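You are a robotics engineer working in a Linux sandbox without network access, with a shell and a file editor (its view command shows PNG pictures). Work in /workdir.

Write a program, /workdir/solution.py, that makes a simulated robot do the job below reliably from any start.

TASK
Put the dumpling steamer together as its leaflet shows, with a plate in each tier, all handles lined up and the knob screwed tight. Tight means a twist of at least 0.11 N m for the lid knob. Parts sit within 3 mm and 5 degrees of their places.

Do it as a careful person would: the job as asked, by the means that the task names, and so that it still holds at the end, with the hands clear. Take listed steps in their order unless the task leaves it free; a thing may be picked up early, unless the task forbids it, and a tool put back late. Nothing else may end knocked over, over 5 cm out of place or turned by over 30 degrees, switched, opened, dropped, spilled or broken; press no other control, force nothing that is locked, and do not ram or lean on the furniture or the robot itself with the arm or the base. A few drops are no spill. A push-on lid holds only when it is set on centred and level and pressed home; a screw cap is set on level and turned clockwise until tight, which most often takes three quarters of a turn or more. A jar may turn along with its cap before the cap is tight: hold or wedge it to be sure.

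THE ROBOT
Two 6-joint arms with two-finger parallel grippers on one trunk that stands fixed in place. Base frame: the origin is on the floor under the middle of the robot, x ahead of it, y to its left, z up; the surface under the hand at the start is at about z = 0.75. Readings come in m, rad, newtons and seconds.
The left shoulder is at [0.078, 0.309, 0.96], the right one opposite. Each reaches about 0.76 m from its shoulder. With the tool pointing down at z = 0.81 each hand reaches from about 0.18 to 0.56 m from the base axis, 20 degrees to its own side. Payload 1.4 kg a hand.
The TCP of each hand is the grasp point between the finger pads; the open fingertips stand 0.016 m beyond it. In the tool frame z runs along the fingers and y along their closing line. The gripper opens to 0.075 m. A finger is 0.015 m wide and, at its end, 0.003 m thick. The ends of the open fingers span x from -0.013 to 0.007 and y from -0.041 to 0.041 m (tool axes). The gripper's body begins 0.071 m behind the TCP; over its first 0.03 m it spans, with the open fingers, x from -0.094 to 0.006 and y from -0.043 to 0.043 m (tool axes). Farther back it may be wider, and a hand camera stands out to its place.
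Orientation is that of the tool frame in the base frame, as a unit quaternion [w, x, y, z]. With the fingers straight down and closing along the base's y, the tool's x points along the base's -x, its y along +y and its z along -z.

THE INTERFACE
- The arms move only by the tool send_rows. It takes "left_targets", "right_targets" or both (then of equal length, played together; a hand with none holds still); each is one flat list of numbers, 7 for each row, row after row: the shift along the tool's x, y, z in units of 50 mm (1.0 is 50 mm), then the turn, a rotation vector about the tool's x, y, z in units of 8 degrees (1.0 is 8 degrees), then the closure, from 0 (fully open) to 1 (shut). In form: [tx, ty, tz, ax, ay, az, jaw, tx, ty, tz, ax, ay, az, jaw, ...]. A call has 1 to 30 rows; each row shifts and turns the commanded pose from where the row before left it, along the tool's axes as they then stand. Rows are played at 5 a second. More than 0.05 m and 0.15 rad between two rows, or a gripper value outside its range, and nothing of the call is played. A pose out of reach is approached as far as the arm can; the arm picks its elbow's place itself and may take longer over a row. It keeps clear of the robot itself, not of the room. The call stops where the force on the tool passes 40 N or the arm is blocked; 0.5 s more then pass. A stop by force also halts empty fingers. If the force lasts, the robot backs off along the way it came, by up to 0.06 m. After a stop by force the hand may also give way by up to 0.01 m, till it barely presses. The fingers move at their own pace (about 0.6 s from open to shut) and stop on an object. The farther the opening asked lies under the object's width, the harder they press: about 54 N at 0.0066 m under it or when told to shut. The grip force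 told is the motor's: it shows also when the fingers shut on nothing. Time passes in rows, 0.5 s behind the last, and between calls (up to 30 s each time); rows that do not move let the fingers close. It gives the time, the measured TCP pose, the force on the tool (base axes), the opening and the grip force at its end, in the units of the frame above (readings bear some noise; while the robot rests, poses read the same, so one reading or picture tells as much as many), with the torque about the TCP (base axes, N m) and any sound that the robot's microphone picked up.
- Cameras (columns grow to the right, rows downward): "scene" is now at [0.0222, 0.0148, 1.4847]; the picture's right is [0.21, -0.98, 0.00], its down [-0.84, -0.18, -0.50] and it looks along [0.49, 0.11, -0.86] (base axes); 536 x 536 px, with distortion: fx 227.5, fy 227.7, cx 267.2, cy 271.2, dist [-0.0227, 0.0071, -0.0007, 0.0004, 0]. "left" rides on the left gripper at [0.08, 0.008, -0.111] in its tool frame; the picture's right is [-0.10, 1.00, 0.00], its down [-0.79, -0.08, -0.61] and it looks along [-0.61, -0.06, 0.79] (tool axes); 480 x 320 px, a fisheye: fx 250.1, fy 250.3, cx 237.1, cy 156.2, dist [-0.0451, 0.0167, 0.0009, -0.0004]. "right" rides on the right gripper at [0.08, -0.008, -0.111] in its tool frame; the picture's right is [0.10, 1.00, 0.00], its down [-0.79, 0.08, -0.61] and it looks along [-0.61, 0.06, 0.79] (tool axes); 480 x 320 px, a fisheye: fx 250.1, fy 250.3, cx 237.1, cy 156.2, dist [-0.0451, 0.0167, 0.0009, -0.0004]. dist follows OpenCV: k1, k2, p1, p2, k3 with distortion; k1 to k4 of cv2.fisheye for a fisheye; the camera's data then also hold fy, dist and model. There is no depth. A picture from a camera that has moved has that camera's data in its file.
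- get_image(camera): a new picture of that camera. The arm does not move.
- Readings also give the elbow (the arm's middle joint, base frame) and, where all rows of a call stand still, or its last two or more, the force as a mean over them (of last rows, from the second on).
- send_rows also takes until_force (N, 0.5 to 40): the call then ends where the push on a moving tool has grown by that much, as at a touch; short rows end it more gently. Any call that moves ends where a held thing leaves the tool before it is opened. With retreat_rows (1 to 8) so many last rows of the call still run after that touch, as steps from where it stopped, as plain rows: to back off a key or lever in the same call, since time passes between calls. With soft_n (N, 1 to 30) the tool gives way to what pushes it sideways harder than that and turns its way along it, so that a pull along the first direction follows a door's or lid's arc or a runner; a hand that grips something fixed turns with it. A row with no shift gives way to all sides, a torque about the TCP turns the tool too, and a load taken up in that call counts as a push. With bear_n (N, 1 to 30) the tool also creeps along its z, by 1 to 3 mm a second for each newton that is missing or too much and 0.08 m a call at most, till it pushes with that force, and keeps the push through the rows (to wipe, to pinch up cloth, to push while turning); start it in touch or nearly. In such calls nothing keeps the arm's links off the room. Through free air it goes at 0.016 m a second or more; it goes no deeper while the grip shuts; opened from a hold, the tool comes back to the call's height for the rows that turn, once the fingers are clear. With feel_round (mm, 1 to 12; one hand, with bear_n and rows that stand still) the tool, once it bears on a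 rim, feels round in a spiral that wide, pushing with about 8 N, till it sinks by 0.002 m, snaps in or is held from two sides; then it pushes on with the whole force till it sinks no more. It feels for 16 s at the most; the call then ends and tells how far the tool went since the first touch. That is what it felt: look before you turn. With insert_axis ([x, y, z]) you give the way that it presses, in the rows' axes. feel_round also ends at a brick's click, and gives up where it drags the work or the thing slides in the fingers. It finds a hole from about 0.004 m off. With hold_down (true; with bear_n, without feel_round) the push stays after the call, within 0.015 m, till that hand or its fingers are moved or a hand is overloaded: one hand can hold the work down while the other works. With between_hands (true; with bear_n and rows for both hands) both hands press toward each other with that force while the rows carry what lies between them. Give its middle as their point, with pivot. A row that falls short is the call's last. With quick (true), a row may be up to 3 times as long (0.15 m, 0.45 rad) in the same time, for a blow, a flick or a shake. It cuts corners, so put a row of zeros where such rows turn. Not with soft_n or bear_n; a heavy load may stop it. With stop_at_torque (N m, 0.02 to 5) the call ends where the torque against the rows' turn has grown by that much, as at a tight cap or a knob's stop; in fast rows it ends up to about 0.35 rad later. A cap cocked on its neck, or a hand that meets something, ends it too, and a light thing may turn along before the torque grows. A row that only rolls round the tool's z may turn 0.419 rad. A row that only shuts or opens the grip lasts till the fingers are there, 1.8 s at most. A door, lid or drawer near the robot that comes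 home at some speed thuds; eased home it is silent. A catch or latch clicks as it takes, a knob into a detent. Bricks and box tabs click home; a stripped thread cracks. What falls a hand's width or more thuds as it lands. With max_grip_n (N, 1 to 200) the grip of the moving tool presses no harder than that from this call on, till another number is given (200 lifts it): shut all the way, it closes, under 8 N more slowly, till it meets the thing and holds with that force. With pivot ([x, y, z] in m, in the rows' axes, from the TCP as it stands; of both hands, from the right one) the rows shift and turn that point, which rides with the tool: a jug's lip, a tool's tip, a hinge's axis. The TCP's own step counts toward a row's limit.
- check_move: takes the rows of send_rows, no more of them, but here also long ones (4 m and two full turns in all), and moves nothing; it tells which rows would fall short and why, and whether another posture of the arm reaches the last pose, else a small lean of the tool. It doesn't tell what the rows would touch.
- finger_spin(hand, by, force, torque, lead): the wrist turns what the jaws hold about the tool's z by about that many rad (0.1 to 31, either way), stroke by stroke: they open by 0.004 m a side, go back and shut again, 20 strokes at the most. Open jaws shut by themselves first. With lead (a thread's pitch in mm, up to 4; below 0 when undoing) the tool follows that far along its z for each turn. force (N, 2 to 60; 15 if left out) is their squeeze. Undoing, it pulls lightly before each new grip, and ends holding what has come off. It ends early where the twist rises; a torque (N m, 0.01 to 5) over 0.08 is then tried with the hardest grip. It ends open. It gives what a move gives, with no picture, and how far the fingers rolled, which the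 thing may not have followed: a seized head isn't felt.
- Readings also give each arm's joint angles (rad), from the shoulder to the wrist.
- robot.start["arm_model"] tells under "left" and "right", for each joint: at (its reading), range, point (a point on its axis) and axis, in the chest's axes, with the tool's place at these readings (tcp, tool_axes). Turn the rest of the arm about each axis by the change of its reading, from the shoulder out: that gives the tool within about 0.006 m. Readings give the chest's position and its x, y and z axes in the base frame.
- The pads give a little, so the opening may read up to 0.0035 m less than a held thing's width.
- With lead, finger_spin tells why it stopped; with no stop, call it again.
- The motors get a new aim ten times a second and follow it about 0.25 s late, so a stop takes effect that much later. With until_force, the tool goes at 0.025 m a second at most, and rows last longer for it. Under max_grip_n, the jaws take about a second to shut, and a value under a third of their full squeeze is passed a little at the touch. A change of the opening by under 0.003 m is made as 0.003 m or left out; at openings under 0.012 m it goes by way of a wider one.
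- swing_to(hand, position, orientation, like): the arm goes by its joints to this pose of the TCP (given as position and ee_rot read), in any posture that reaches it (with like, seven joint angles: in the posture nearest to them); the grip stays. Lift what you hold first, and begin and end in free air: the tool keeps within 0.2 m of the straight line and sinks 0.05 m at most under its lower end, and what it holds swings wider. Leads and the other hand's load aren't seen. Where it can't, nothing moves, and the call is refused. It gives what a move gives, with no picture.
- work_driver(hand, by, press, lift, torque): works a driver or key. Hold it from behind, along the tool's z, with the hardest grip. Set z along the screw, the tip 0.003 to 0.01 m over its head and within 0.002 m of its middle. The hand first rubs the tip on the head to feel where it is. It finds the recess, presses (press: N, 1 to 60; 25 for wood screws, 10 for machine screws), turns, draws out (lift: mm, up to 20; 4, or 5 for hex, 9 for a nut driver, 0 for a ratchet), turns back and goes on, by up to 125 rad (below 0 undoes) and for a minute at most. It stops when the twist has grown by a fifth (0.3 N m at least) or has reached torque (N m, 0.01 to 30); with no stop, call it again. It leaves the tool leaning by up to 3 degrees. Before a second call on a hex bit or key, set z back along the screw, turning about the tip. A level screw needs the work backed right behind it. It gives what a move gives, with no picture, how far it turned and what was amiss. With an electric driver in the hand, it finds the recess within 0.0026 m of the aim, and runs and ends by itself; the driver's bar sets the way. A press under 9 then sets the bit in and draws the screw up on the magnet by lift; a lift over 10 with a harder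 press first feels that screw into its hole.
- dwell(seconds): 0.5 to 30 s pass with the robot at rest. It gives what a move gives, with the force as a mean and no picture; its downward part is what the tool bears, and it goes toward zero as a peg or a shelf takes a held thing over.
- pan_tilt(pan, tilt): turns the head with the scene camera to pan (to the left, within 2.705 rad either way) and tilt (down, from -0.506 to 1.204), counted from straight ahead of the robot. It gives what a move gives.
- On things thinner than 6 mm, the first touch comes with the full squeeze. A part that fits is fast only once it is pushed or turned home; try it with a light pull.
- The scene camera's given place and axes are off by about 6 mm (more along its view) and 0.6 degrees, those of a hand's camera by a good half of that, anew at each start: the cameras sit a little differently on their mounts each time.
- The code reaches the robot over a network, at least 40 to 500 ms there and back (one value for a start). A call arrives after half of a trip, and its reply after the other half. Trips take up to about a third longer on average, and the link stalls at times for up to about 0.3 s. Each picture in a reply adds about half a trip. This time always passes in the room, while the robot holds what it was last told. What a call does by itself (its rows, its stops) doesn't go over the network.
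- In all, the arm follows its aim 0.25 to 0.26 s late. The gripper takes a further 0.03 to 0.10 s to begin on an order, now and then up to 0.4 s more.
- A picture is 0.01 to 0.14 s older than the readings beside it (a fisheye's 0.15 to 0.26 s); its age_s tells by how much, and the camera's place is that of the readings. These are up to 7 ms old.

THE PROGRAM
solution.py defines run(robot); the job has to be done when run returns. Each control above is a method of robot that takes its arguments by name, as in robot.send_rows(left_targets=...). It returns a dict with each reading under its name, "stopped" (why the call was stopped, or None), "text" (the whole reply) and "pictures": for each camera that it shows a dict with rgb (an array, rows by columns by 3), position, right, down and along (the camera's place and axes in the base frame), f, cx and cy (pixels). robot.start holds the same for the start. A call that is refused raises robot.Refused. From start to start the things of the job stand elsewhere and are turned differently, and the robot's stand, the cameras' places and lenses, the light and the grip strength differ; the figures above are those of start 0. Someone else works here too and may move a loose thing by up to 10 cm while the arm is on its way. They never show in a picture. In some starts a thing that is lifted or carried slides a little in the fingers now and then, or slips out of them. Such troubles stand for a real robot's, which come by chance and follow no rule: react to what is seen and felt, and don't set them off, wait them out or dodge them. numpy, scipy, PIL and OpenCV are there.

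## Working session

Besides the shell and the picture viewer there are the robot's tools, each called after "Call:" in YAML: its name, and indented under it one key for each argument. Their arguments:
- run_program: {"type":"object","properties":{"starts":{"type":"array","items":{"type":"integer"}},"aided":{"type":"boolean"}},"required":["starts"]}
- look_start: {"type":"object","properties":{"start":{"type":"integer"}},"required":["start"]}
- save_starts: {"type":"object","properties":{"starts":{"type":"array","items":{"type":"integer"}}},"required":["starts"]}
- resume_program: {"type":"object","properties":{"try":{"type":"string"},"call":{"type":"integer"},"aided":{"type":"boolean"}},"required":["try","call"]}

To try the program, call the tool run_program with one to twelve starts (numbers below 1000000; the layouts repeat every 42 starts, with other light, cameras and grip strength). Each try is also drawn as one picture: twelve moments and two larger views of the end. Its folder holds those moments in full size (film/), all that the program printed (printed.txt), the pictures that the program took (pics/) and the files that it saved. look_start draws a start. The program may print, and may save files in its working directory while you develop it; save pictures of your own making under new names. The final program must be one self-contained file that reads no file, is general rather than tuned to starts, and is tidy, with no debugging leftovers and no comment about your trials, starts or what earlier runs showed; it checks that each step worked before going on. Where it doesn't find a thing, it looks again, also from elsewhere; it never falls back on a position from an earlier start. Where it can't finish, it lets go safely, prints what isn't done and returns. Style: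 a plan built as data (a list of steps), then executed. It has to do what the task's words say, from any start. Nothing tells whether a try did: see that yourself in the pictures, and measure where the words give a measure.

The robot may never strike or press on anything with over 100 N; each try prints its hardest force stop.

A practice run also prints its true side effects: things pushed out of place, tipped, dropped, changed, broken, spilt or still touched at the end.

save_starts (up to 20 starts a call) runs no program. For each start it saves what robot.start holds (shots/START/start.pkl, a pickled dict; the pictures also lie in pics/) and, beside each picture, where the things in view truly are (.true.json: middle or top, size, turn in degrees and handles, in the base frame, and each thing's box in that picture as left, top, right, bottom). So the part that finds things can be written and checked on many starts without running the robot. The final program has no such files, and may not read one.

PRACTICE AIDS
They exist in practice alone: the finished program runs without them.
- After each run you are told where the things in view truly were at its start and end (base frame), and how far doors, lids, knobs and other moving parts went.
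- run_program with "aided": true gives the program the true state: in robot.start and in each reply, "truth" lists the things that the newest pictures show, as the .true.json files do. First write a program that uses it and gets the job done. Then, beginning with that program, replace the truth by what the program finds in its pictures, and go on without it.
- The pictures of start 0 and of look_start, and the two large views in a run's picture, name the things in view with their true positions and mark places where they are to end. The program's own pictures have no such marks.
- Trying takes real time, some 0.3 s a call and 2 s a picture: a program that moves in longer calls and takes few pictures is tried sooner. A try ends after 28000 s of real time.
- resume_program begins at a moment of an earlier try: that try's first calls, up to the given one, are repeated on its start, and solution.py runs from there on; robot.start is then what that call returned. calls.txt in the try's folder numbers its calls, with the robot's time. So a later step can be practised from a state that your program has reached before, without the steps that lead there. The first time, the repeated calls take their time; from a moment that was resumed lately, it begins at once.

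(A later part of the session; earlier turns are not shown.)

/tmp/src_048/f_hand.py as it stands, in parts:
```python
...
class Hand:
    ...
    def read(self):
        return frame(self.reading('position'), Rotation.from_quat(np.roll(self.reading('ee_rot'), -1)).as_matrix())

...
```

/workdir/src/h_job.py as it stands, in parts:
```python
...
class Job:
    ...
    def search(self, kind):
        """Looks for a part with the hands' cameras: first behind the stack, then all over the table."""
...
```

Call:
run_program:
  starts: [64,70,77,78,71,49,60,75,44,47,55,110]
  aided: true

```text
start 64: the program ran to its end; ended at 1578 s after 894 calls; force stops 0; side effects: none; picture: runs/051_start64/film.png
truly, at the start (base frame, m): steamer pot middle [0.525, 0.068, 0.785], turned -90.0 degrees; steamer tier middle [0.44, 0.31, 0.784], turned -64.0 degrees; perforated plate middle [0.401, -0.137, 0.77], turned -121.0 degrees; steamer tier middle [0.61, 0.304, 0.784], turned -64.0 degrees; perforated plate middle [0.589, -0.163, 0.77], turned -94.0 degrees; steamer tier middle [0.447, 0.5, 0.784], turned -64.0 degrees; perforated plate middle [0.405, -0.378, 0.77], turned -111.0 degrees; steamer lid middle [0.617, 0.494, 0.78], turned -64.0 degrees; lid knob middle [0.585, -0.338, 0.77], turned 89.0 degrees; plate board middle [0.502, -0.24, 0.754], turned -94.0 degrees; tier board middle [0.529, 0.402, 0.754], turned -92.0 degrees
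truly, at the end (base frame, m): steamer pot middle [0.53, 0.068, 0.785], turned -90.0 degrees; steamer tier middle [0.53, 0.067, 0.92], turned -90.0 degrees; steamer tier middle [0.53, 0.065, 0.878], turned -90.0 degrees; steamer tier middle [0.529, 0.066, 0.836], turned -90.0 degrees; steamer lid middle [0.531, 0.068, 0.958], turned -91.0 degrees; lid knob middle [0.531, 0.068, 0.98], turned 85.0 degrees; plate board middle [0.502, -0.24, 0.754], turned -94.0 degrees
time 1577.7 calls 894 pics 167 cpu 233

start 70: the program ran to its end; ended at 1321 s after 630 calls; force stops 0; side effects: none; picture: runs/051_start70/film.png
truly, at the start (base frame, m): steamer pot middle [0.425, 0.118, 0.785], turned -90.0 degrees; steamer tier middle [0.315, 0.34, 0.784], turned -62.0 degrees; perforated plate middle [0.318, -0.093, 0.77], turned -90.0 degrees; steamer tier middle [0.485, 0.34, 0.784], turned -62.0 degrees; perforated plate middle [0.569, -0.098, 0.77], turned 36.0 degrees; steamer tier middle [0.32, 0.611, 0.784], turned -6.0 degrees; perforated plate middle [0.284, -0.319, 0.77], turned 108.0 degrees; steamer lid middle [0.51, 0.581, 0.78], turned -90.0 degrees; lid knob middle [0.278, 0.041, 0.762], turned -121.0 degrees; plate board middle [0.4, -0.175, 0.754], turned -90.0 degrees; tier board middle [0.4, 0.435, 0.754], turned -90.0 degrees
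truly, at the end (base frame, m): steamer pot middle [0.427, 0.119, 0.785], turned -90.0 degrees; steamer tier middle [0.428, 0.12, 0.836], turned -91.0 degrees; steamer tier middle [0.428, 0.12, 0.878], turned -90.0 degrees; steamer tier middle [0.428, 0.118, 0.92], turned -90.0 degrees; steamer lid middle [0.427, 0.117, 0.958], turned -90.0 degrees; lid knob middle [0.427, 0.117, 0.98], turned -83.0 degrees; plate board middle [0.4, -0.175, 0.754], turned -90.0 degrees; tier board middle [0.4, 0.435, 0.754], turned -90.0 degrees
time 1321.0 calls 630 pics 118 cpu 182

start 77: the program ran to its end; ended at 1400 s after 674 calls; force stops 0; side effects: none; picture: runs/051_start77/film.png
truly, at the start (base frame, m): steamer pot middle [0.425, 0.118, 0.785], turned -90.0 degrees; steamer tier middle [0.315, 0.34, 0.784], turned -62.0 degrees; perforated plate middle [0.338, -0.078, 0.77], turned -90.0 degrees; steamer tier middle [0.485, 0.34, 0.784], turned -62.0 degrees; perforated plate middle [0.547, -0.089, 0.77], turned 153.0 degrees; steamer tier middle [0.315, 0.53, 0.784], turned -62.0 degrees; perforated plate middle [0.324, -0.322, 0.77], turned 64.0 degrees; steamer lid middle [0.485, 0.53, 0.78], turned -62.0 degrees; lid knob middle [0.51, -0.273, 0.77], turned -55.0 degrees; tier board middle [0.4, 0.435, 0.754], turned -90.0 degrees; plate board middle [0.42, -0.16, 0.754], turned -90.0 degrees
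truly, at the end (base frame, m): steamer pot middle [0.429, 0.12, 0.785], turned -90.0 degrees; steamer tier middle [0.429, 0.121, 0.92], turned -90.0 degrees; steamer tier middle [0.43, 0.119, 0.836], turned -91.0 degrees; steamer tier middle [0.431, 0.121, 0.878], turned -91.0 degrees; steamer lid middle [0.428, 0.122, 0.958], turned -89.0 degrees; lid knob middle [0.428, 0.122, 0.98], turned -41.0 degrees; plate board middle [0.42, -0.16, 0.754], turned -90.0 degrees; tier board middle [0.4, 0.435, 0.754], turned -90.0 degrees
plate in the first tier: the right hand stopped in row 4 (right hand): the held thing left the tool; the commanded pose is now the measured one
time 1399.9 calls 674 pics 150 cpu 229

start 78: the program ran to its end; ended at 1464 s after 754 calls; force stops 0; side effects: none; picture: runs/051_start78/film.png
truly, at the start (base frame, m): steamer pot middle [0.525, 0.168, 0.785], turned -90.0 degrees; steamer tier middle [0.415, 0.39, 0.784], turned -62.0 degrees; perforated plate middle [0.43, -0.034, 0.77], turned 75.0 degrees; steamer tier middle [0.585, 0.39, 0.784], turned -62.0 degrees; perforated plate middle [0.655, -0.054, 0.77], turned -47.0 degrees; steamer tier middle [0.415, 0.58, 0.784], turned -62.0 degrees; perforated plate middle [0.363, -0.231, 0.77], turned 17.0 degrees; steamer lid middle [0.585, 0.58, 0.78], turned -62.0 degrees; lid knob middle [0.505, -0.223, 0.77], turned -102.0 degrees; plate board middle [0.494, -0.127, 0.754], turned -96.0 degrees; tier board middle [0.5, 0.485, 0.754], turned -90.0 degrees
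truly, at the end (base frame, m): steamer pot middle [0.53, 0.171, 0.785], turned -90.0 degrees; steamer tier middle [0.531, 0.17, 0.878], turned -91.0 degrees; steamer tier middle [0.529, 0.169, 0.92], turned -90.0 degrees; steamer tier middle [0.531, 0.171, 0.836], turned -91.0 degrees; steamer lid middle [0.529, 0.17, 0.958], turned -90.0 degrees; lid knob middle [0.529, 0.17, 0.98], turned -102.0 degrees; plate board middle [0.494, -0.127, 0.754], turned -96.0 degrees; tier board middle [0.5, 0.485, 0.754], turned -90.0 degrees
plate in the first tier: the plate does not sit in its place
time 1464.3 calls 754 pics 149 cpu 235

start 71: the program ran to its end; ended at 1778 s after 870 calls; force stops 0; side effects: none; picture: runs/051_start71/film.png
truly, at the start (base frame, m): steamer pot middle [0.52, 0.114, 0.785], turned -93.0 degrees; steamer tier middle [0.415, 0.34, 0.784], turned -62.0 degrees; perforated plate middle [0.38, -0.136, 0.77], turned -14.0 degrees; steamer tier middle [0.585, 0.34, 0.784], turned -62.0 degrees; perforated plate middle [0.621, -0.117, 0.77], turned -140.0 degrees; steamer tier middle [0.415, 0.53, 0.784], turned -62.0 degrees; perforated plate middle [0.379, -0.345, 0.77], turned 111.0 degrees; steamer lid middle [0.585, 0.53, 0.78], turned -62.0 degrees; lid knob middle [0.518, -0.266, 0.77], turned -43.0 degrees; plate board middle [0.499, -0.197, 0.754], turned -87.0 degrees; tier board middle [0.5, 0.435, 0.754], turned -90.0 degrees
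truly, at the end (base frame, m): steamer pot middle [0.525, 0.114, 0.785], turned -94.0 degrees; steamer tier middle [0.527, 0.113, 0.836], turned -94.0 degrees; steamer tier middle [0.527, 0.112, 0.878], turned -94.0 degrees; steamer tier middle [0.526, 0.114, 0.92], turned -93.0 degrees; steamer lid middle [0.525, 0.114, 0.958], turned -92.0 degrees; lid knob middle [0.525, 0.114, 0.98], turned -33.0 degrees; plate board middle [0.499, -0.197, 0.754], turned -87.0 degrees; tier board middle [0.5, 0.435, 0.754], turned -90.0 degrees
time 1778.0 calls 870 pics 195 cpu 333

start 49: the program ran to its end; ended at 1456 s after 705 calls; force stops 0; side effects: none; picture: runs/051_start49/film.png
truly, at the start (base frame, m): steamer pot middle [0.456, 0.108, 0.785], turned -81.0 degrees; steamer tier middle [0.365, 0.34, 0.784], turned -62.0 degrees; perforated plate middle [0.353, -0.109, 0.77], turned -171.0 degrees; steamer tier middle [0.535, 0.34, 0.784], turned -62.0 degrees; perforated plate middle [0.596, -0.125, 0.77], turned 100.0 degrees; steamer tier middle [0.365, 0.53, 0.784], turned -62.0 degrees; perforated plate middle [0.379, -0.287, 0.77], turned 85.0 degrees; steamer lid middle [0.605, 0.6, 0.777], turned 140.0 degrees; lid knob middle [0.275, -0.216, 0.762], turned -78.0 degrees; plate board middle [0.447, -0.193, 0.754], turned -91.0 degrees; tier board middle [0.45, 0.435, 0.754], turned -90.0 degrees
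truly, at the end (base frame, m): steamer pot middle [0.459, 0.112, 0.785], turned -81.0 degrees; steamer tier middle [0.46, 0.11, 0.878], turned -81.0 degrees; steamer tier middle [0.46, 0.111, 0.92], turned -81.0 degrees; steamer tier middle [0.46, 0.111, 0.836], turned -80.0 degrees; steamer lid middle [0.46, 0.113, 0.958], turned 99.0 degrees; lid knob middle [0.46, 0.113, 0.98], turned -58.0 degrees; plate board middle [0.447, -0.193, 0.754], turned -91.0 degrees; tier board middle [0.45, 0.435, 0.754], turned -90.0 degrees
time 1456.0 calls 705 pics 151 cpu 260

start 60: the program ran to its end; ended at 1386 s after 655 calls; force stops 0; side effects: none; picture: runs/051_start60/film.png
truly, at the start (base frame, m): steamer pot middle [0.419, 0.153, 0.785], turned -93.0 degrees; steamer tier middle [0.315, 0.39, 0.784], turned -62.0 degrees; perforated plate middle [0.282, -0.054, 0.77], turned -11.0 degrees; steamer tier middle [0.485, 0.39, 0.784], turned -62.0 degrees; perforated plate middle [0.583, -0.117, 0.769], turned -1.0 degrees; steamer tier middle [0.315, 0.58, 0.784], turned -62.0 degrees; perforated plate middle [0.302, -0.278, 0.77], turned 4.0 degrees; steamer lid middle [0.544, 0.647, 0.778], turned 12.0 degrees; lid knob middle [0.273, 0.15, 0.762], turned 84.0 degrees; plate board middle [0.412, -0.128, 0.754], turned -88.0 degrees; tier board middle [0.4, 0.485, 0.754], turned -90.0 degrees
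truly, at the end (base frame, m): steamer pot middle [0.426, 0.155, 0.785], turned -92.0 degrees; steamer tier middle [0.425, 0.153, 0.92], turned -91.0 degrees; steamer tier middle [0.426, 0.154, 0.878], turned -92.0 degrees; steamer tier middle [0.427, 0.155, 0.836], turned -92.0 degrees; steamer lid middle [0.424, 0.153, 0.958], turned -91.0 degrees; lid knob middle [0.424, 0.153, 0.98], turned 33.0 degrees; plate board middle [0.412, -0.128, 0.754], turned -88.0 degrees; tier board middle [0.4, 0.485, 0.754], turned -90.0 degrees
line up its handles: the lid is not on the stack
line up its handles: the lid is not on the stack
time 1385.5 calls 655 pics 137 cpu 237

start 75: the program ran to its end; ended at 1414 s after 671 calls; force stops 0; side effects: none; picture: runs/051_start75/film.png
truly, at the start (base frame, m): steamer pot middle [0.352, 0.1, 0.785], turned -89.0 degrees; steamer tier middle [0.265, 0.34, 0.784], turned -62.0 degrees; perforated plate middle [0.258, -0.095, 0.77], turned -89.0 degrees; steamer tier middle [0.435, 0.34, 0.784], turned -62.0 degrees; perforated plate middle [0.514, -0.159, 0.769], turned -154.0 degrees; steamer tier middle [0.265, 0.53, 0.784], turned -62.0 degrees; perforated plate middle [0.225, -0.35, 0.769], turned -129.0 degrees; steamer lid middle [0.435, 0.53, 0.78], turned -62.0 degrees; lid knob middle [0.453, -0.312, 0.77], turned 51.0 degrees; plate board middle [0.342, -0.176, 0.754], turned -89.0 degrees; tier board middle [0.35, 0.435, 0.754], turned -90.0 degrees
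truly, at the end (base frame, m): steamer pot middle [0.356, 0.1, 0.785], turned -89.0 degrees; steamer tier middle [0.356, 0.099, 0.836], turned -88.0 degrees; steamer tier middle [0.356, 0.101, 0.92], turned -88.0 degrees; steamer tier middle [0.357, 0.1, 0.878], turned -88.0 degrees; steamer lid middle [0.355, 0.101, 0.958], turned -86.0 degrees; lid knob middle [0.355, 0.101, 0.98], turned 53.0 degrees; plate board middle [0.342, -0.176, 0.754], turned -89.0 degrees; tier board middle [0.35, 0.435, 0.754], turned -90.0 degrees
plate in the first tier: the right hand stopped in row 3 (right hand): the held thing left the tool; the commanded pose is now the measured one
lid: the left hand stopped in row 26 (left hand): the held thing left the tool; the commanded pose is now the measured one
time 1413.7 calls 671 pics 135 cpu 201

start 44: the program ran to its end; ended at 1466 s after 701 calls; force stops 0; side effects: none; picture: runs/051_start44/film.png
truly, at the start (base frame, m): steamer pot middle [0.424, 0.058, 0.785], turned -90.0 degrees; steamer tier middle [0.315, 0.29, 0.784], turned -62.0 degrees; perforated plate middle [0.338, -0.143, 0.77], turned -93.0 degrees; steamer tier middle [0.485, 0.29, 0.784], turned -62.0 degrees; perforated plate middle [0.552, -0.15, 0.77], turned 174.0 degrees; steamer tier middle [0.315, 0.48, 0.784], turned -62.0 degrees; perforated plate middle [0.284, -0.33, 0.77], turned -92.0 degrees; steamer lid middle [0.485, 0.48, 0.78], turned -62.0 degrees; lid knob middle [0.432, -0.295, 0.77], turned 63.0 degrees; tier board middle [0.4, 0.385, 0.754], turned -90.0 degrees; plate board middle [0.415, -0.23, 0.754], turned -93.0 degrees
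truly, at the end (base frame, m): steamer pot middle [0.425, 0.058, 0.785], turned -90.0 degrees; steamer tier middle [0.426, 0.057, 0.836], turned -90.0 degrees; steamer tier middle [0.424, 0.057, 0.92], turned -89.0 degrees; steamer tier middle [0.426, 0.057, 0.878], turned -89.0 degrees; steamer lid middle [0.424, 0.059, 0.958], turned -89.0 degrees; lid knob middle [0.424, 0.059, 0.98], turned 60.0 degrees; plate board middle [0.415, -0.23, 0.754], turned -93.0 degrees; tier board middle [0.4, 0.385, 0.754], turned -90.0 degrees
time 1466.2 calls 701 pics 155 cpu 258

start 47: the program ran to its end; ended at 1533 s after 742 calls; force stops 0; side effects: none; picture: runs/051_start47/film.png
truly, at the start (base frame, m): steamer pot middle [0.476, 0.114, 0.785], turned -96.0 degrees; steamer tier middle [0.4, 0.349, 0.784], turned -57.0 degrees; perforated plate middle [0.374, -0.113, 0.77], turned -88.0 degrees; steamer tier middle [0.569, 0.365, 0.784], turned -57.0 degrees; perforated plate middle [0.573, -0.091, 0.77], turned -113.0 degrees; steamer tier middle [0.382, 0.538, 0.784], turned -57.0 degrees; perforated plate middle [0.358, -0.363, 0.77], turned 27.0 degrees; steamer lid middle [0.552, 0.554, 0.78], turned -57.0 degrees; lid knob middle [0.567, -0.234, 0.77], turned -169.0 degrees; plate board middle [0.459, -0.192, 0.754], turned -88.0 degrees; tier board middle [0.476, 0.452, 0.754], turned -85.0 degrees
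truly, at the end (base frame, m): steamer pot middle [0.478, 0.115, 0.785], turned -97.0 degrees; steamer tier middle [0.479, 0.115, 0.92], turned -98.0 degrees; steamer tier middle [0.479, 0.114, 0.836], turned -95.0 degrees; steamer tier middle [0.48, 0.114, 0.878], turned -97.0 degrees; steamer lid middle [0.478, 0.116, 0.958], turned -97.0 degrees; lid knob middle [0.478, 0.116, 0.98], turned -164.0 degrees; plate board middle [0.459, -0.192, 0.754], turned -88.0 degrees; tier board middle [0.476, 0.452, 0.754], turned -85.0 degrees
time 1532.7 calls 742 pics 179 cpu 334

start 55: the program ran to its end; ended at 1284 s after 632 calls; force stops 0; side effects: none; picture: runs/051_start55/film.png
truly, at the start (base frame, m): steamer pot middle [0.366, 0.102, 0.785], turned -92.0 degrees; steamer tier middle [0.265, 0.34, 0.784], turned -62.0 degrees; perforated plate middle [0.273, -0.138, 0.77], turned -85.0 degrees; steamer tier middle [0.435, 0.34, 0.784], turned -62.0 degrees; perforated plate middle [0.451, -0.115, 0.77], turned -85.0 degrees; steamer tier middle [0.265, 0.53, 0.784], turned -62.0 degrees; perforated plate middle [0.453, -0.318, 0.77], turned 53.0 degrees; steamer lid middle [0.435, 0.53, 0.78], turned -62.0 degrees; lid knob middle [0.534, 0.08, 0.762], turned 44.0 degrees; plate board middle [0.376, -0.203, 0.754], turned -85.0 degrees; tier board middle [0.35, 0.435, 0.754], turned -90.0 degrees
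truly, at the end (base frame, m): steamer pot middle [0.367, 0.102, 0.785], turned -92.0 degrees; steamer tier middle [0.368, 0.102, 0.836], turned -91.0 degrees; steamer tier middle [0.368, 0.102, 0.878], turned -92.0 degrees; steamer tier middle [0.367, 0.102, 0.92], turned -92.0 degrees; steamer lid middle [0.365, 0.103, 0.958], turned -91.0 degrees; lid knob middle [0.365, 0.103, 0.98], turned 61.0 degrees; plate board middle [0.376, -0.203, 0.754], turned -85.0 degrees; tier board middle [0.35, 0.435, 0.754], turned -90.0 degrees
time 1283.5 calls 632 pics 139 cpu 223

start 110: the program ran to its end; ended at 843 s after 472 calls; force stops 0; side effects: none; picture: runs/051_start110/film.png
truly, at the start (base frame, m): steamer pot middle [0.475, 0.168, 0.785], turned -90.0 degrees; steamer tier middle [0.365, 0.39, 0.784], turned -62.0 degrees; perforated plate middle [0.303, 0.033, 0.768], turned -82.0 degrees; steamer tier middle [0.535, 0.39, 0.784], turned -62.0 degrees; perforated plate middle [0.522, -0.041, 0.77], turned -89.0 degrees; steamer tier middle [0.365, 0.58, 0.784], turned -62.0 degrees; perforated plate middle [0.367, -0.319, 0.77], turned -46.0 degrees; steamer lid middle [0.535, 0.58, 0.78], turned -62.0 degrees; lid knob middle [0.405, -0.088, 0.77], turned 154.0 degrees; plate board middle [0.449, -0.15, 0.754], turned -87.0 degrees; tier board middle [0.45, 0.485, 0.754], turned -90.0 degrees
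truly, at the end (base frame, m): steamer pot middle [0.477, 0.169, 0.785], turned -90.0 degrees; steamer tier middle [0.471, 0.387, 0.784], turned -83.0 degrees; perforated plate middle [0.478, 0.167, 0.878], turned -82.0 degrees; steamer tier middle [0.478, 0.168, 0.836], turned -90.0 degrees; perforated plate middle [0.522, -0.041, 0.77], turned -89.0 degrees; steamer tier middle [0.478, 0.166, 0.878], turned -91.0 degrees; perforated plate middle [0.479, 0.169, 0.836], turned 43.0 degrees; steamer lid middle [0.535, 0.58, 0.78], turned -62.0 degrees; lid knob middle [0.405, -0.088, 0.77], turned 154.0 degrees; plate board middle [0.449, -0.15, 0.754], turned -87.0 degrees; tier board middle [0.45, 0.485, 0.754], turned -90.0 degrees
third tier: the tier does not sit in its place
third tier: the tier does not sit in its place
third tier: the tier does not sit in its place
third tier: the tier does not sit in its place
third tier: the tier does not go into its place
Not done: third tier; line up its handles; plate in the third tier; lid; line up its handles; knob on the stud; screw the knob tight; straighten the stack; hands clear
time 843.4 calls 472 pics 112 cpu 174
```

```bash
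cd /workdir; for d in runs/051_*; do echo "== $(basename $d) aligns after screw: $(awk '/STEP straighten/{f=1} f' $d/trace.txt | grep -c 'right jaws 0') ; after lid: $(awk '/STEP lid/{f=1} /STEP knob on/{f=0} f' $d/trace.txt | grep -c 'right jaws 0') strokes $(grep -c 'STROKE ' $d/trace.txt)  $(grep 'STROKE.*True' $d/trace.txt | awk '{printf "%s ",$4}')"; awk '/STEP screw/{f=1} f' $d/trace.txt | grep "STACK" | head -1| cut -c19-170;  awk '/STEP straighten/{f=1} f' $d/trace.txt | grep "STACK" | head -1| cut -c19-170; done; grep -h "HIDE\|SEARCHED\|ERROR" runs/051_*/trace.txt
```

```text
== 051_start110 aligns after screw: 0 ; after lid: 0 strokes 0  
== 051_start44 aligns after screw: 2 ; after lid: 0 strokes 15  15 2 
ACK est t(1.9,-0.7;-0.5) t(2.8,-0.1;-1.1) t(3.4,0.2;-1.2) l(4.8,0.5;-0.7) TRUE t(1,0;0) t(2,0;0) t(2,1;0) l(4,1;0) k(4,1;-31) pot [0.424, 0.058] -90.0
ACK est t(1.9,-0.6;-0.7) t(3.8,-0.4;-1.4) t(4.2,-0.7;-2.2) l(3.8,0.8;-2.4) TRUE t(1,-1;-1) t(3,-1;-1) t(3,-2;-2) l(3,0;-2) k(3,0;-33) pot [0.425, 0.058]
== 051_start47 aligns after screw: 4 ; after lid: 0 strokes 15  8 1 
ACK est t(0.4,-0.6;1.2) t(0.9,-0.7;2.0) t(1.6,-0.8;1.9) l(3.1,-0.2;1.9) TRUE t(0,-1;1) t(1,-1;2) t(1,-1;2) l(3,-1;2) k(3,-1;-65) pot [0.477, 0.115] -96.
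ACK est t(0.8,-0.6;1.4) t(3.1,-0.6;1.0) t(4.7,-1.2;-0.7) l(4.1,0.1;-0.8) TRUE t(1,-1;2) t(3,-1;1) t(4,-2;-1) l(3,0;0) k(3,0;-67) pot [0.478, 0.115] -97.
== 051_start49 aligns after screw: 2 ; after lid: 0 strokes 15  16 1 
ACK est t(1.3,-0.9;1.4) t(2.5,-1.1;2.8) t(4.4,-2.1;2.4) l(4.5,-1.8;2.5) TRUE t(1,-1;2) t(2,-1;3) t(3,-2;3) l(4,-2;3) k(4,-2;26) pot [0.458, 0.112] -81.0
ACK est t(1.6,-1.1;1.4) t(4.0,-1.6;2.2) t(5.5,-1.9;0.5) l(5.9,0.3;0.2) TRUE t(1,0;1) t(3,0;2) t(4,-1;1) l(4,1;0) k(4,1;24) pot [0.459, 0.111] -81.0
== 051_start55 aligns after screw: 1 ; after lid: 0 strokes 13  105 3 
ACK est t(1.8,-0.6;0.5) t(2.9,0.3;1.0) t(2.7,0.2;1.5) l(4.9,0.7;-0.3) TRUE t(1,-1;1) t(2,0;2) t(1,0;2) l(3,0;0) k(3,0;-28) pot [0.366, 0.102] -92.0
ACK est t(1.8,-0.3;0.6) t(3.5,0.3;1.1) t(3.1,0.3;1.6) l(1.8,1.2;2.1) TRUE t(1,-1;1) t(2,1;1) t(2,1;2) l(0,1;3) k(0,1;-26) pot [0.367, 0.102] -92.0
== 051_start60 aligns after screw: 1 ; after lid: 0 strokes 14  1 1 
ACK est t(1.3,1.0;-0.2) t(2.0,1.7;-0.3) t(4.0,1.5;-0.2) l(5.6,1.6;0.7) TRUE t(1,1;0) t(2,2;0) t(3,2;0) l(5,1;1) k(5,1;-63) pot [0.425, 0.155] -92.0
ACK est t(1.8,0.6;-0.1) t(2.6,1.1;-0.1) t(3.1,0.3;0.3) l(1.4,0.5;0.6) TRUE t(1,0;0) t(2,1;-1) t(2,0;0) l(0,0;1) k(0,0;-55) pot [0.426, 0.155] -92.0
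== 051_start64 aligns after screw: 1 ; after lid: 0 strokes 38  28 11 1 
ACK est t(-0.6,-0.7;-0.2) t(-1.1,0.0;0.3) t(-1.6,0.6;-1.2) l(-1.0,1.6;-1.4) TRUE t(-1,-2;0) t(-2,-1;1) t(-3,0;0) l(-2,0;-1) k(-2,0;-6) pot [0.529, 0.069
ACK est t(-0.4,-0.9;-0.1) t(0.5,-2.4;-0.4) t(1.4,-2.6;-3.2) l(1.6,-1.1;-3.5) TRUE t(-1,-2;0) t(0,-3;0) t(1,-4;-3) l(1,-3;-3) k(1,-3;-8) pot [0.53, 0.068
== 051_start70 aligns after screw: 0 ; after lid: 0 strokes 15  2 4 
ACK est t(0.8,0.9;-0.9) t(0.3,1.8;-0.6) t(-0.3,-0.6;-0.5) l(-0.1,-1.3;0.0) TRUE t(1,0;0) t(0,2;0) t(0,0;0) l(0,-1;1) k(0,-1;-2) pot [0.427, 0.12] -90.0
ACK est t(1.2,0.9;-0.9) t(1.0,1.0;-0.4) t(0.8,-0.9;-0.3) l(0.2,-1.4;0.2) TRUE t(1,1;-1) t(1,1;0) t(1,-1;0) l(0,-2;0) k(0,-2;7) pot [0.427, 0.119] -90.0
== 051_start71 aligns after screw: 4 ; after lid: 0 strokes 26  43 2 
ACK est t(1.6,0.8;-0.2) t(1.9,2.1;0.3) t(2.1,1.7;-0.1) l(3.6,1.6;0.7) TRUE t(1,1;0) t(1,2;0) t(1,2;0) l(3,1;1) k(3,1;61) pot [0.523, 0.114] -93.0
ACK est t(1.9,0.1;-0.5) t(3.2,-0.7;-0.3) t(4.2,-1.4;-1.5) l(3.3,-0.7;-0.8) TRUE t(2,-1;0) t(3,-2;0) t(4,-2;-1) l(3,-2;-1) k(3,-2;59) pot [0.525, 0.114] 
== 051_start75 aligns after screw: 0 ; after lid: 0 strokes 18  3 1 8 8 1 
ACK est t(0.3,-1.0;0.8) t(1.2,-0.8;0.7) t(1.5,-0.2;0.1) l(1.5,1.2;2.8) TRUE t(0,-1;1) t(1,-1;1) t(1,0;1) l(0,1;4) k(0,1;-40) pot [0.356, 0.1] -89.0
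ACK est t(0.5,-1.2;0.6) t(1.7,-0.6;0.8) t(1.5,0.9;0.7) l(0.5,0.7;1.9) TRUE t(0,-1;1) t(1,0;1) t(0,1;1) l(-1,1;3) k(-1,1;-38) pot [0.356, 0.1] -89.0
== 051_start77 aligns after screw: 1 ; after lid: 0 strokes 15  2 1 
ACK est t(1.0,-1.1;-0.3) t(1.1,0.8;-0.3) t(2.0,-0.4;-0.1) l(2.4,0.2;3.0) TRUE t(0,-1;0) t(0,0;-1) t(1,-1;0) l(1,-1;3) k(1,-1;31) pot [0.429, 0.121] -90.
ACK est t(1.3,-1.0;-0.3) t(1.6,0.1;-0.4) t(3.0,-1.5;-0.2) l(0.8,-0.7;1.4) TRUE t(1,-1;-1) t(1,0;-1) t(2,-1;0) l(0,-1;1) k(0,-1;49) pot [0.429, 0.12] -90
== 051_start78 aligns after screw: 1 ; after lid: 0 strokes 22  15 2 
ACK est t(1.7,-0.7;0.2) t(2.2,-0.0;-0.1) t(3.7,-1.6;-0.4) l(4.6,-2.2;-1.8) TRUE t(1,-1;0) t(2,0;0) t(3,-1;0) l(4,-2;-2) k(4,-2;-13) pot [0.528, 0.171] -
ACK est t(1.8,-0.7;-0.0) t(3.4,-0.7;-0.9) t(2.9,-1.7;-1.4) l(2.9,-0.6;-1.4) TRUE t(1,-1;0) t(3,-1;-1) t(1,-2;-1) l(1,-1;-1) k(1,-1;-13) pot [0.53, 0.171
 400.4 c247 HIDE tier
 425.6 c257 SEARCHED tier ['tier err [ 0.4 15.8 -2.0] yaw -46.1 tilt 0.7/0']
 687.3 c392 HIDE lid
 742.3 c410 SEARCHED lid ['lid err [12.3 30.1 -3.5] yaw 3.8 tilt 0.8/0']
 742.4 c435 HIDE knob
 785.5 c445 SEARCHED knob ['knob err [-9.1  1.6 -3.7] yaw 0.0 tilt 0.0/0']
 453.3 c264 HIDE plate
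 505.9 c277 SEARCHED plate ['plate err [ 2.0 -1.2 -3.8] yaw 0.0 tilt 0.8/0']
```

```bash
cd /workdir; awk '/HIDE/{f=1} f' runs/051_start110/trace.txt | grep "HIDE\|SEARCH\|PLAN\|TROUBLE\|misfit\|SEEN\|STEP\|in hand\|SURVEY" | cut -c1-210 | head -60; grep -h "SEEN" runs/051_*/trace.txt | awk '{split($7,a,"/"); printf "%.2f/%.2f ", $5, a[1]/(a[2]+.01)}' | tr ' ' '\n' | sort -t/ -k2 -n | head -20 | tr '\n' ' '
```

```text
 400.4 c247 HIDE tier
 400.4 c247 STEP third tier
 408.1 c249 SURVEY stack 5 pot err [-2.9 -1.2  0.0] yaw -0.4 tilt 0.0/0
 408.1 c250 SURVEY stack 5 pot err [-2.9 -1.2  0.0] yaw -0.4 tilt 0.0/0
 408.1 c251 SURVEY stack 5 pot err [-2.9 -1.2  0.0] yaw -0.4 tilt 0.0/0
 425.6 c257 SEARCHED tier ['tier err [ 0.4 15.8 -2.0] yaw -46.1 tilt 0.7/0']
 425.6 c257 PLAN tier left final True cost 0.1 from [365.0 406.0 756.0] to [474.0 169.0 894.0] tilt 19 yaw -48 -> -30
 445.8 c268     in hand [12.7 70.4 47.4] z [-19.4  -0.4 -53.9] w 3.2
 450.7 c270     in hand [12.6 70.4 47.6] z [-19.4  -0.4 -53.9] w 3.2
 454.9 c273     in hand [12.6 70.4 47.6] z [-19.4  -0.4 -53.9] w 3.2
 474.3 c284     SEEN q 0.48 black 4/53
 474.3 c284 TROUBLE the tier does not sit in its place add<attempt<attempt
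 494.8 c291 SURVEY stack 5 pot err [-2.9 -1.2  0.0] yaw -0.4 tilt 0.0/0
 503.2 c295     SEEN q 0.48 black 4/54
 503.2 c295 PLAN tier left final True cost 0.0 from [475.0 169.0 895.0] to [474.0 169.0 894.0] tilt 20 yaw -55 -> -60
 531.4 c309     in hand [11.8 70.3 45.8] z [-19.1  -0.4 -54.0] w 3.2
 533.0 c311     in hand [11.9 70.4 45.8] z [-19.2  -0.5 -54.0] w 3.2
 536.0 c313     in hand [11.8 70.4 45.8] z [-19.1  -0.5 -54.0] w 3.2
 555.4 c324     SEEN q 0.47 black 4/55
 555.4 c324 TROUBLE the tier does not sit in its place add<attempt<attempt
 575.5 c331 SURVEY stack 5 pot err [-2.9 -1.2  0.0] yaw -0.4 tilt 0.0/0
 584.0 c335     SEEN q 0.47 black 5/54
 584.0 c335 PLAN tier left final True cost 0.0 from [475.0 169.0 894.0] to [474.0 169.0 894.0] tilt 20 yaw -60 -> -60
 609.6 c347     in hand [12.6 70.5 46.4] z [-19.7  -0.6 -53.8] w 3.0
 611.2 c349     in hand [12.6 70.5 46.3] z [-19.8  -0.7 -53.8] w 3.0
 614.2 c351     in hand [12.6 70.5 46.3] z [-19.8  -0.7 -53.8] w 3.0
 616.4 c353     in hand [12.6 70.5 46.3] z [-19.7  -0.7 -53.8] w 3.0
 635.8 c364     SEEN q 0.48 black 4/54
 635.8 c364 TROUBLE the tier does not sit in its place add<attempt<attempt
 655.2 c371 SURVEY stack 5 pot err [-2.9 -1.2  0.0] yaw -0.4 tilt 0.0/0
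 663.4 c375     SEEN q 0.47 black 5/52
 663.4 c375 PLAN tier left final True cost 0.0 from [474.0 168.0 894.0] to [474.0 169.0 894.0] tilt 20 yaw -30 -> -30
 687.1 c386     in hand [12.4 70.3 45.6] z [-19.8  -0.4 -53.8] w 3.0
 688.6 c388     in hand [12.5 70.3 45.5] z [-19.8  -0.4 -53.8] w 3.0
 692.6 c391     in hand [12.4 70.4 45.5] z [-19.8  -0.4 -53.8] w 3.0
 697.0 c395     in hand [12.4 70.4 45.6] z [-19.8  -0.4 -53.8] w 3.0
 716.3 c406     SEEN q 0.48 black 5/53
 716.3 c406 TROUBLE the tier does not sit in its place add<attempt<attempt
 736.0 c413 SURVEY stack 5 pot err [-2.9 -1.2  0.0] yaw -0.4 tilt 0.0/0
 744.3 c417     SEEN q 0.49 black 6/54
 744.3 c417 PLAN tier left final True cost 0.0 from [474.0 167.0 894.0] to [474.0 169.0 894.0] tilt 20 yaw -30 -> -30
 769.2 c429     in hand [12.6 70.3 46.2] z [-19.7  -0.5 -53.8] w 2.3
 770.9 c431     in hand [12.6 70.3 46.2] z [-19.7  -0.4 -53.8] w 2.3
 774.9 c434     in hand [12.5 70.3 46.3] z [-19.7  -0.4 -53.8] w 2.3
 788.2 c442     in hand [12.6 70.3 46.3] z [-19.7  -0.4 -53.8] w 2.3
 791.3 c444     in hand [12.5 70.3 46.4] z [-19.7  -0.4 -53.8] w 2.3
 803.8 c451     in hand [12.6 70.3 46.3] z [-19.7  -0.4 -53.8] w 2.3
 808.0 c454     in hand [12.6 70.2 46.3] z [-19.7  -0.4 -53.8] w 2.3
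 820.5 c460 TROUBLE the tier does not go into its place add<attempt<attempt
 820.5 c460 STEP hands clear
 827.4 c463     in hand [12.5 70.3 46.3] z [-19.7  -0.4 -53.8] w 2.3
0.47/0.07 0.48/0.07 0.48/0.07 0.48/0.08 0.47/0.09 0.48/0.09 0.47/0.10 0.49/0.11 0.25/0.18 0.22/0.29 0.17/0.30 0.26/0.30 0.22/0.31 0.23/0.32 0.25/0.33 0.23/0.34 0.24/0.34 0.26/0.35 0.30/0.36 0.31/0.36 
```

```bash
cd /workdir; for d in runs/051_*; do [ $d = runs/051_start110 ] && continue; echo "$(basename $d | cut -c10-) C $(grep CENTRE $d/trace.txt | tail -1 | sed 's/.*| //; s/pot.*//; s/;[-0-9]*//g') | L $(awk '/STEP lid/{f=1} f' $d/trace.txt | grep STACK | head -1 | sed 's/.*TRUE //; s/pot.*//; s/;[-0-9]*//g') | K $(awk '/STEP screw/{f=1} f' $d/trace.txt | grep STACK | head -1 | sed 's/.*TRUE //; s/k(.*//; s/;[-0-9]*//g') | S $(awk '/STEP straighten/{f=1} f' $d/trace.txt | grep STACK | head -1 | sed 's/.*TRUE //; s/k(.*//; s/;[-0-9]*//g')  $(grep 'PLAN lid' $d/trace.txt | tail -1 | awk '{print $5,$(NF)}')"; done; grep -n "def best_turn" -A16 src/*.py; grep -n "def fresh" -B42 -A14 src/d_scene.py
```

```text
44 C t(1,0) t(2,0) t(2,0)  | L t(1,0) t(2,0) t(2,0) l(4,0)  | K t(1,0) t(2,0) t(2,1) l(4,1)  | S t(1,-1) t(3,-1) t(3,-2) l(3,0)   left -30
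47 C t(0,-1) t(1,-1) t(1,-1)  | L t(0,-1) t(1,-1) t(1,-1) l(2,-2)  | K t(0,-1) t(1,-1) t(1,-1) l(3,-1)  | S t(1,-1) t(3,-1) t(4,-2) l(3,0)   left -17
49 C t(1,-1) t(1,0) t(1,-1)  | L t(1,-1) t(2,-1) t(3,-2) l(5,-2)  | K t(1,-1) t(2,-1) t(3,-2) l(4,-2)  | S t(1,0) t(3,0) t(4,-1) l(4,1)   left -12
55 C t(1,-1) t(2,0) t(2,0)  | L t(1,-1) t(2,0) t(1,0) l(3,0)  | K t(1,-1) t(2,0) t(1,0) l(3,0)  | S t(1,-1) t(2,1) t(2,1) l(0,1)   left -31
60 C t(1,1) t(1,2) t(1,2)  | L t(1,1) t(2,2) t(3,2) l(5,1)  | K t(1,1) t(2,2) t(3,2) l(5,1)  | S t(1,0) t(2,1) t(2,0) l(0,0)   left -72
64 C t(-1,-2) t(-2,-1) t(-2,-1)  | L t(-1,-2) t(-2,-1) t(-3,-1) l(-3,-1)  | K t(-1,-2) t(-2,-1) t(-3,0) l(-2,0)  | S t(-1,-2) t(0,-3) t(1,-4) l(1,-3)   left -22
70 C t(1,0) t(1,2) t(0,0)  | L t(1,0) t(0,2) t(0,0) l(1,-2)  | K t(1,0) t(0,2) t(0,0) l(0,-1)  | S t(1,1) t(1,1) t(1,-1) l(0,-2)   left 10
71 C t(1,1) t(1,2) t(1,2)  | L t(1,1) t(1,2) t(1,2) l(2,1)  | K t(1,1) t(1,2) t(1,2) l(3,1)  | S t(2,-1) t(3,-2) t(4,-2) l(3,-2)   left -15
75 C t(0,-1) t(0,0) t(0,0)  | L t(0,-1) t(0,-1) t(0,0) l(1,0)  | K t(0,-1) t(1,-1) t(1,0) l(0,1)  | S t(0,-1) t(1,0) t(0,1) l(-1,1)   left -39
77 C t(0,-1) t(0,0) t(0,-1)  | L t(0,-1) t(0,0) t(0,-1) l(1,-2)  | K t(0,-1) t(0,0) t(1,-1) l(1,-1)  | S t(1,-1) t(1,0) t(2,-1) l(0,-1)   left -11
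78 C t(1,-1) t(2,0) t(2,0)  | L t(1,-1) t(2,0) t(3,-1) l(5,-2)  | K t(1,-1) t(2,0) t(3,-1) l(4,-2)  | S t(1,-1) t(3,-1) t(1,-2) l(1,-1)   left -2
src/d_scene.py:107:def best_turn(views, part, around):
src/d_scene.py-108-    """The part's frame, turned about its axis till its handles meet those in the pictures."""
src/d_scene.py-109-    def score(angle):
src/d_scene.py-110-        found, due = sum(support(view, [Part(part.kind, part.T @ level((0, 0, 0), angle))], around, 1.5)[0, 1] for view in views)
src/d_scene.py-111-        return found / (due + 10) - abs(angle) / 4
src/d_scene.py-112-
src/d_scene.py-113-    return part.T @ level((0, 0, 0), max(np.arange(-30, 31, 1.5) * DEG, key=score))
src/d_scene.py-114-
src/d_scene.py-115-
src/d_scene.py-116-def best_set(options, wanted, gap=.11):
src/d_scene.py-117-    """One candidate for each wanted kind, none overlapping another, with the highest quality in all."""
src/d_scene.py-118-    least = .38
src/d_scene.py-119-    choices = []
src/d_scene.py-120-    for kind in sorted(set(wanted)):
src/d_scene.py-121-        good = [fit for fit in options[kind] if fit[0] > least][:wanted.count(kind) + 3]
src/d_scene.py-122-        choices.append([c for n in range(wanted.count(kind) + 1) for c in itertools.combinations(good, n)])
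src/d_scene.py-123-    sets = [()]
60-        slope = np.dstack(np.gradient(np.log(from_above(view, view.grey, z + height) + 20)))
61-        slope *= from_above(view, view.open, z + height)[..., None]
62-        score = 0
63-        for d in ring(1, 0, 36):
64-            edge = np.clip((np.abs(slope @ d[:2]) - .7 * np.abs(slope @ [-d[1], d[0]])) / .04, 0, 1)
65-            edge = cv2.GaussianBlur(edge, (0, 0), 1.3) - .6 * cv2.blur(edge, (15, 15))
66-            score = score + at(edge, d * radius) / 24
67-        dark = cv2.GaussianBlur(dark, (0, 0), 1.7)
68-        if shape.handle_z:
69-            yaws = np.arange(0, 2 * np.pi, 4 * DEG)
70-            pairs = np.array([.65 * at(dark, heading(a) * .086) + .35 * at(dark, heading(a) * -.086) for a in yaws])
71-            dark, yaw = pairs.max(0) - .7 * pairs.mean(0), yaws[pairs.argmax(0)]
72-        score = score + .7 * dark
73-    score = np.float32(score * colourless(view))
74-    peaks = np.argwhere((score >= cv2.dilate(score, np.ones((15, 15)))) & (score > .1)
75-                        & (GRID[..., 0] > .13) & (GRID[..., 0] < .78))
76-    peaks = peaks[np.argsort(-score[tuple(peaks.T)])][:count]
77-    return [level([*GRID[i, j], z], yaw[i, j]) for i, j in peaks]
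78-
79-
80-def settle(view, parts, sigma, around=()):
81-    """Fits parts that stand as one to a view whose camera stays as it is. Returns the fit's quality."""
82-    loose, view.sigma = view.sigma, FIXED
83-    refine([view], [(parts, sigma)], (3, 2, 1.5, 1, 1), around)
84-    view.sigma = loose
85-    return quality(support(view, parts, around).sum(0))
86-
87-
88-def candidates(view, kind, around=(), z=TABLE + BOARD / 2):
89-    """(quality, part) for the places where this kind of part may lie, level or leaning; the best first."""
90-    found = []
91-    for T in proposals(view, kind, z, 9):
92-        fits = []
93-        for lean in [np.zeros(3), *ring(6 * DEG, 0, 4)][:1 if kind == 'pot' else 5]:
94-            part = Part(kind, turned(T, lean, Part(kind, T).middle))
95-            fits.append((settle(view, [part], spread_of(8, 3, 2.5, 8), around) - .03 * lean.any(), part))
96-            if fits[0][0] < .2:
97-                break
98-        found.append(max(fits, key=lambda fit: fit[0]))
99-    return sorted(found, key=lambda fit: -fit[0])
100-
101-
102:def fresh(view, kind, known):
103-    """The candidates on the table that lie beside the known parts."""
104-    return [fit for fit in candidates(view, kind, known) if all(apart(fit[1].T, part.T) > .11 for part in known if part.kind != 'knob')]
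105-
106-
107-def best_turn(views, part, around):
108-    """The part's frame, turned about its axis till its handles meet those in the pictures."""
109-    def score(angle):
110-        found, due = sum(support(view, [Part(part.kind, part.T @ level((0, 0, 0), angle))], around, 1.5)[0, 1] for view in views)
111-        return found / (due + 10) - abs(angle) / 4
112-
113-    return part.T @ level((0, 0, 0), max(np.arange(-30, 31, 1.5) * DEG, key=score))
114-
115-
116-def best_set(options, wanted, gap=.11):
```

```bash
cd /workdir; for d in runs/051_*; do [ $d = runs/051_start110 ] && continue; echo "$(basename $d | cut -c10-) $(awk '/STEP lid/{f=1} f' $d/trace.txt | grep SEEN | awk '{split($7,a,"/"); printf "%.2f/%.2f ", $5, a[1]/(a[2]+.01)}') || $(awk '/STEP lid/{exit} 1' $d/trace.txt | grep -A1 'STACK' | grep SEEN | awk '{split($7,a,"/"); printf "%.2f/%.2f ", $5, a[1]/(a[2]+.01)}')"; done; sed -n '/^def locate/,$p' src/c_vision.py; awk '/STEP screw/{f=1} f' runs/051_start75/trace.txt | grep "STROKE\|KNOB" | tail -14 | cut -c1-130
```

```text
44 0.47/0.51 0.31/0.36 0.36/0.42 0.31/0.44 0.34/0.45 0.38/0.49  || 0.65/0.67 0.65/0.75 0.63/0.75 
47 0.50/0.54 0.31/0.36 0.34/0.40 0.27/0.44 0.34/0.50 0.38/0.52 0.38/0.55 0.39/0.51  || 0.63/0.75 0.61/0.73 0.61/0.80 
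49 0.50/0.60 0.33/0.44 0.36/0.49 0.48/0.65 0.40/0.53 0.46/0.58  || 0.57/0.60 0.57/0.71 0.58/0.80 0.59/0.80 
55 0.44/0.55 0.34/0.45 0.38/0.57 0.42/0.63 0.45/0.62  || 0.66/0.79 0.63/0.75 0.63/0.78 
60 0.39/0.50 0.17/0.30 0.22/0.29 0.26/0.37 0.33/0.43 0.34/0.49 0.32/0.45  || 0.62/0.82 0.57/0.80 0.61/0.83 
64 0.40/0.52 0.30/0.36 0.29/0.40 0.23/0.32 0.26/0.39  || 0.64/0.69 0.59/0.73 0.60/0.80 
70 0.48/0.56 0.34/0.40 0.22/0.31 0.23/0.34  || 0.62/0.79 0.55/0.67 0.61/0.80 
71 0.41/0.51 0.26/0.35 0.26/0.37 0.38/0.46 0.39/0.47 0.35/0.40 0.40/0.51 0.37/0.47  || 0.54/0.62 0.54/0.69 0.57/0.80 
75 0.52/0.64 0.36/0.50 0.34/0.47 0.39/0.47  || 0.61/0.80 0.61/0.78 0.61/0.89 
77 0.40/0.44 0.26/0.30 0.24/0.34 0.38/0.48 0.33/0.46  || 0.61/0.84 0.62/0.79 0.61/0.83 
78 0.43/0.49 0.25/0.33 0.31/0.40 0.35/0.41 0.34/0.42  || 0.64/0.84 0.58/0.79 0.54/0.69 
def locate(view, parts, sigma, around=(), reach=9 * DEG, leans=()):
    """Finds parts that stand as one in a view and corrects them and the camera. Returns the fit's quality.

    It starts from what is believed, from the best turns of the camera within reach, and from these leans of the parts."""
    bodies = [view, *parts]
    before = [body.T for body in bodies]

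    def fit(frames, spreads=(4, 3, 2, 1.5, 1.2, 1)):
        for body, T in zip(bodies, frames):
            body.T = T
        refine([view], [(parts, sigma)], spreads, around, before[:2])
        return quality(support(view, parts, around).sum(0)), [body.T for body in bodies]

    starts = [view.T] + (search(view, parts, around, reach, 4) if reach else [])
    fits = sorted((fit([start] + before[1:]) for start in starts), key=lambda found: -found[0])
    for (_, (camera, *frames)), lean in itertools.product(fits[:2], leans):
        middle = Part(parts[0].kind, frames[0]).middle
        fits.append(fit([camera] + [turned(T, lean, middle) for T in frames]))
    return fit(max(fits, key=lambda found: found[0])[1], (1.5, 1, 1))[0]
1244.1 c604 KNOB 31.3 screwed 1198 TRUE knob z 33 rel yaw 18 lid [0.355, 0.101, 0.958] yaw -86.0 tilt 0
1261.5 c609 STROKE 109 False
1268.1 c612 KNOB 30.9 screwed 1307 TRUE knob z 32 rel yaw 270 lid [0.355, 0.101, 0.958] yaw -87.0 tilt 0
1275.2 c615 STROKE 3 True
1277.6 c618 KNOB 31.0 screwed 1309 TRUE knob z 32 rel yaw 266 lid [0.355, 0.1, 0.958] yaw -86.0 tilt 0
1320.3 c626 STROKE 109 False
1326.8 c629 KNOB 30.7 screwed 1418 TRUE knob z 32 rel yaw 157 lid [0.355, 0.101, 0.958] yaw -87.0 tilt 0
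1334.8 c633 STROKE 1 True
1337.2 c636 KNOB 30.8 screwed 1419 TRUE knob z 32 rel yaw 157 lid [0.356, 0.102, 0.958] yaw -88.0 tilt 0
1348.6 c641 STROKE 8 True
1351.2 c644 KNOB 30.7 screwed 1427 TRUE knob z 32 rel yaw 148 lid [0.356, 0.102, 0.958] yaw -87.0 tilt 0
1361.9 c648 STROKE 8 True
1364.5 c651 KNOB 30.6 screwed 1435 TRUE knob z 32 rel yaw 140 lid [0.355, 0.101, 0.958] yaw -86.0 tilt 0
1373.6 c656 STROKE 1 True
```

```bash
cd /workdir; python - <<'E'
import glob,re
for d in sorted(glob.glob('runs/051_*'))+['runs/049_start28','runs/050_start28']+sorted(glob.glob('runs/048_*')):
    L=open(d+'/trace.txt').read(); 
    if 'STEP screw' not in L: continue
    L=L[L.index('STEP screw'):].split('\n'); tot=0; last=None; out=[]; tz=None
    for l in L:
        m=re.search(r'rel yaw (\d+)',l) 
        y=int(m[1]) if m else None
        m2=re.search(r'TRUE.* l\([^;]*;(-?\d+)\) k\([^;]*;(-?\d+)\)',l)
        if m2 and last is not None:
            y=int(m2[2])-int(m2[1]); dd=(last-y+10)%180-10; tot+=dd; out.append(f'END {tot}'); break
        if y is not None and not m2:
            if last is not None: tot+=(last-y+10)%360-10
            last=y
            if tot>1280: out.append(str(tot))
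        m=re.search(r'STROKE (\d+) (\w+)',l)
        if m and (tot>1280 or m[2]=='True'): out.append(f'[{m[1]}{"S" if m[2]=="True" else " Tz"+tz}]')
        m=re.search(r'left stroke<screw_knob n(\d+) .*Tz (\S+)',l)
        if m and int(m[1])>1: tz=m[2]
    print(d[5:],' '.join(out))
E
```

```text
051_start44 1317 [109 Tz0.12] 1426 [15S] 1440 [2S] END 1440
051_start47 1330 [109 Tz0.20] 1439 [8S] 1440 [1S] END 1440
051_start49 1317 [109 Tz0.11] 1427 [16S] 1439 [1S] END 1439
051_start55 1335 [105S] 1441 [3S] END 1441
051_start60 1313 [119 Tz0.17] 1429 [1S] 1431 [1S] END 1432
051_start64 1297 [40 Tz0.09] 1338 [39 Tz0.07] 1379 [39 Tz0.17] 1418 [28S] 1440 [11S] 1439 [1S] END 1440
051_start70 1315 [109 Tz0.15] 1424 [2S] 1426 [4S] END 1430
051_start71 1297 [59 Tz0.03] 1357 [59 Tz0.08] 1417 [43S] 1441 [2S] END 1440
051_start75 1307 [3S] 1311 [109 Tz0.09] 1420 [1S] 1420 [8S] 1429 [8S] 1437 [1S] END 1438
051_start77 1308 [109 Tz0.15] 1417 [2S] 1419 [1S] END 1420
051_start78 1281 [70 Tz0.00] 1352 [70 Tz0.07] 1423 [15S] 1439 [2S] END 1440
049_start28 1321 [110 Tz0.17] 1431 [21S] 1440 [1S] END 1441
050_start28 1325 [110 Tz0.21] 1434 [10S] 1439 [1S] END 1439
048_start22 1314 [39 Tz0.06] 1353 [39 Tz0.07] 1393 [38 Tz0.19] 1429 [13S] 1440 [7S] 1440 [2S] END 1440
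048_start28 1283 [107 Tz0.01] 1390 [53S] 1439 [1S] END 1439
048_start33 1285 [106 Tz0.13] 1390 [53S] 1440 [2S] END 1440
048_start35 1385 [62S] 1440 [2S] END 1440
```

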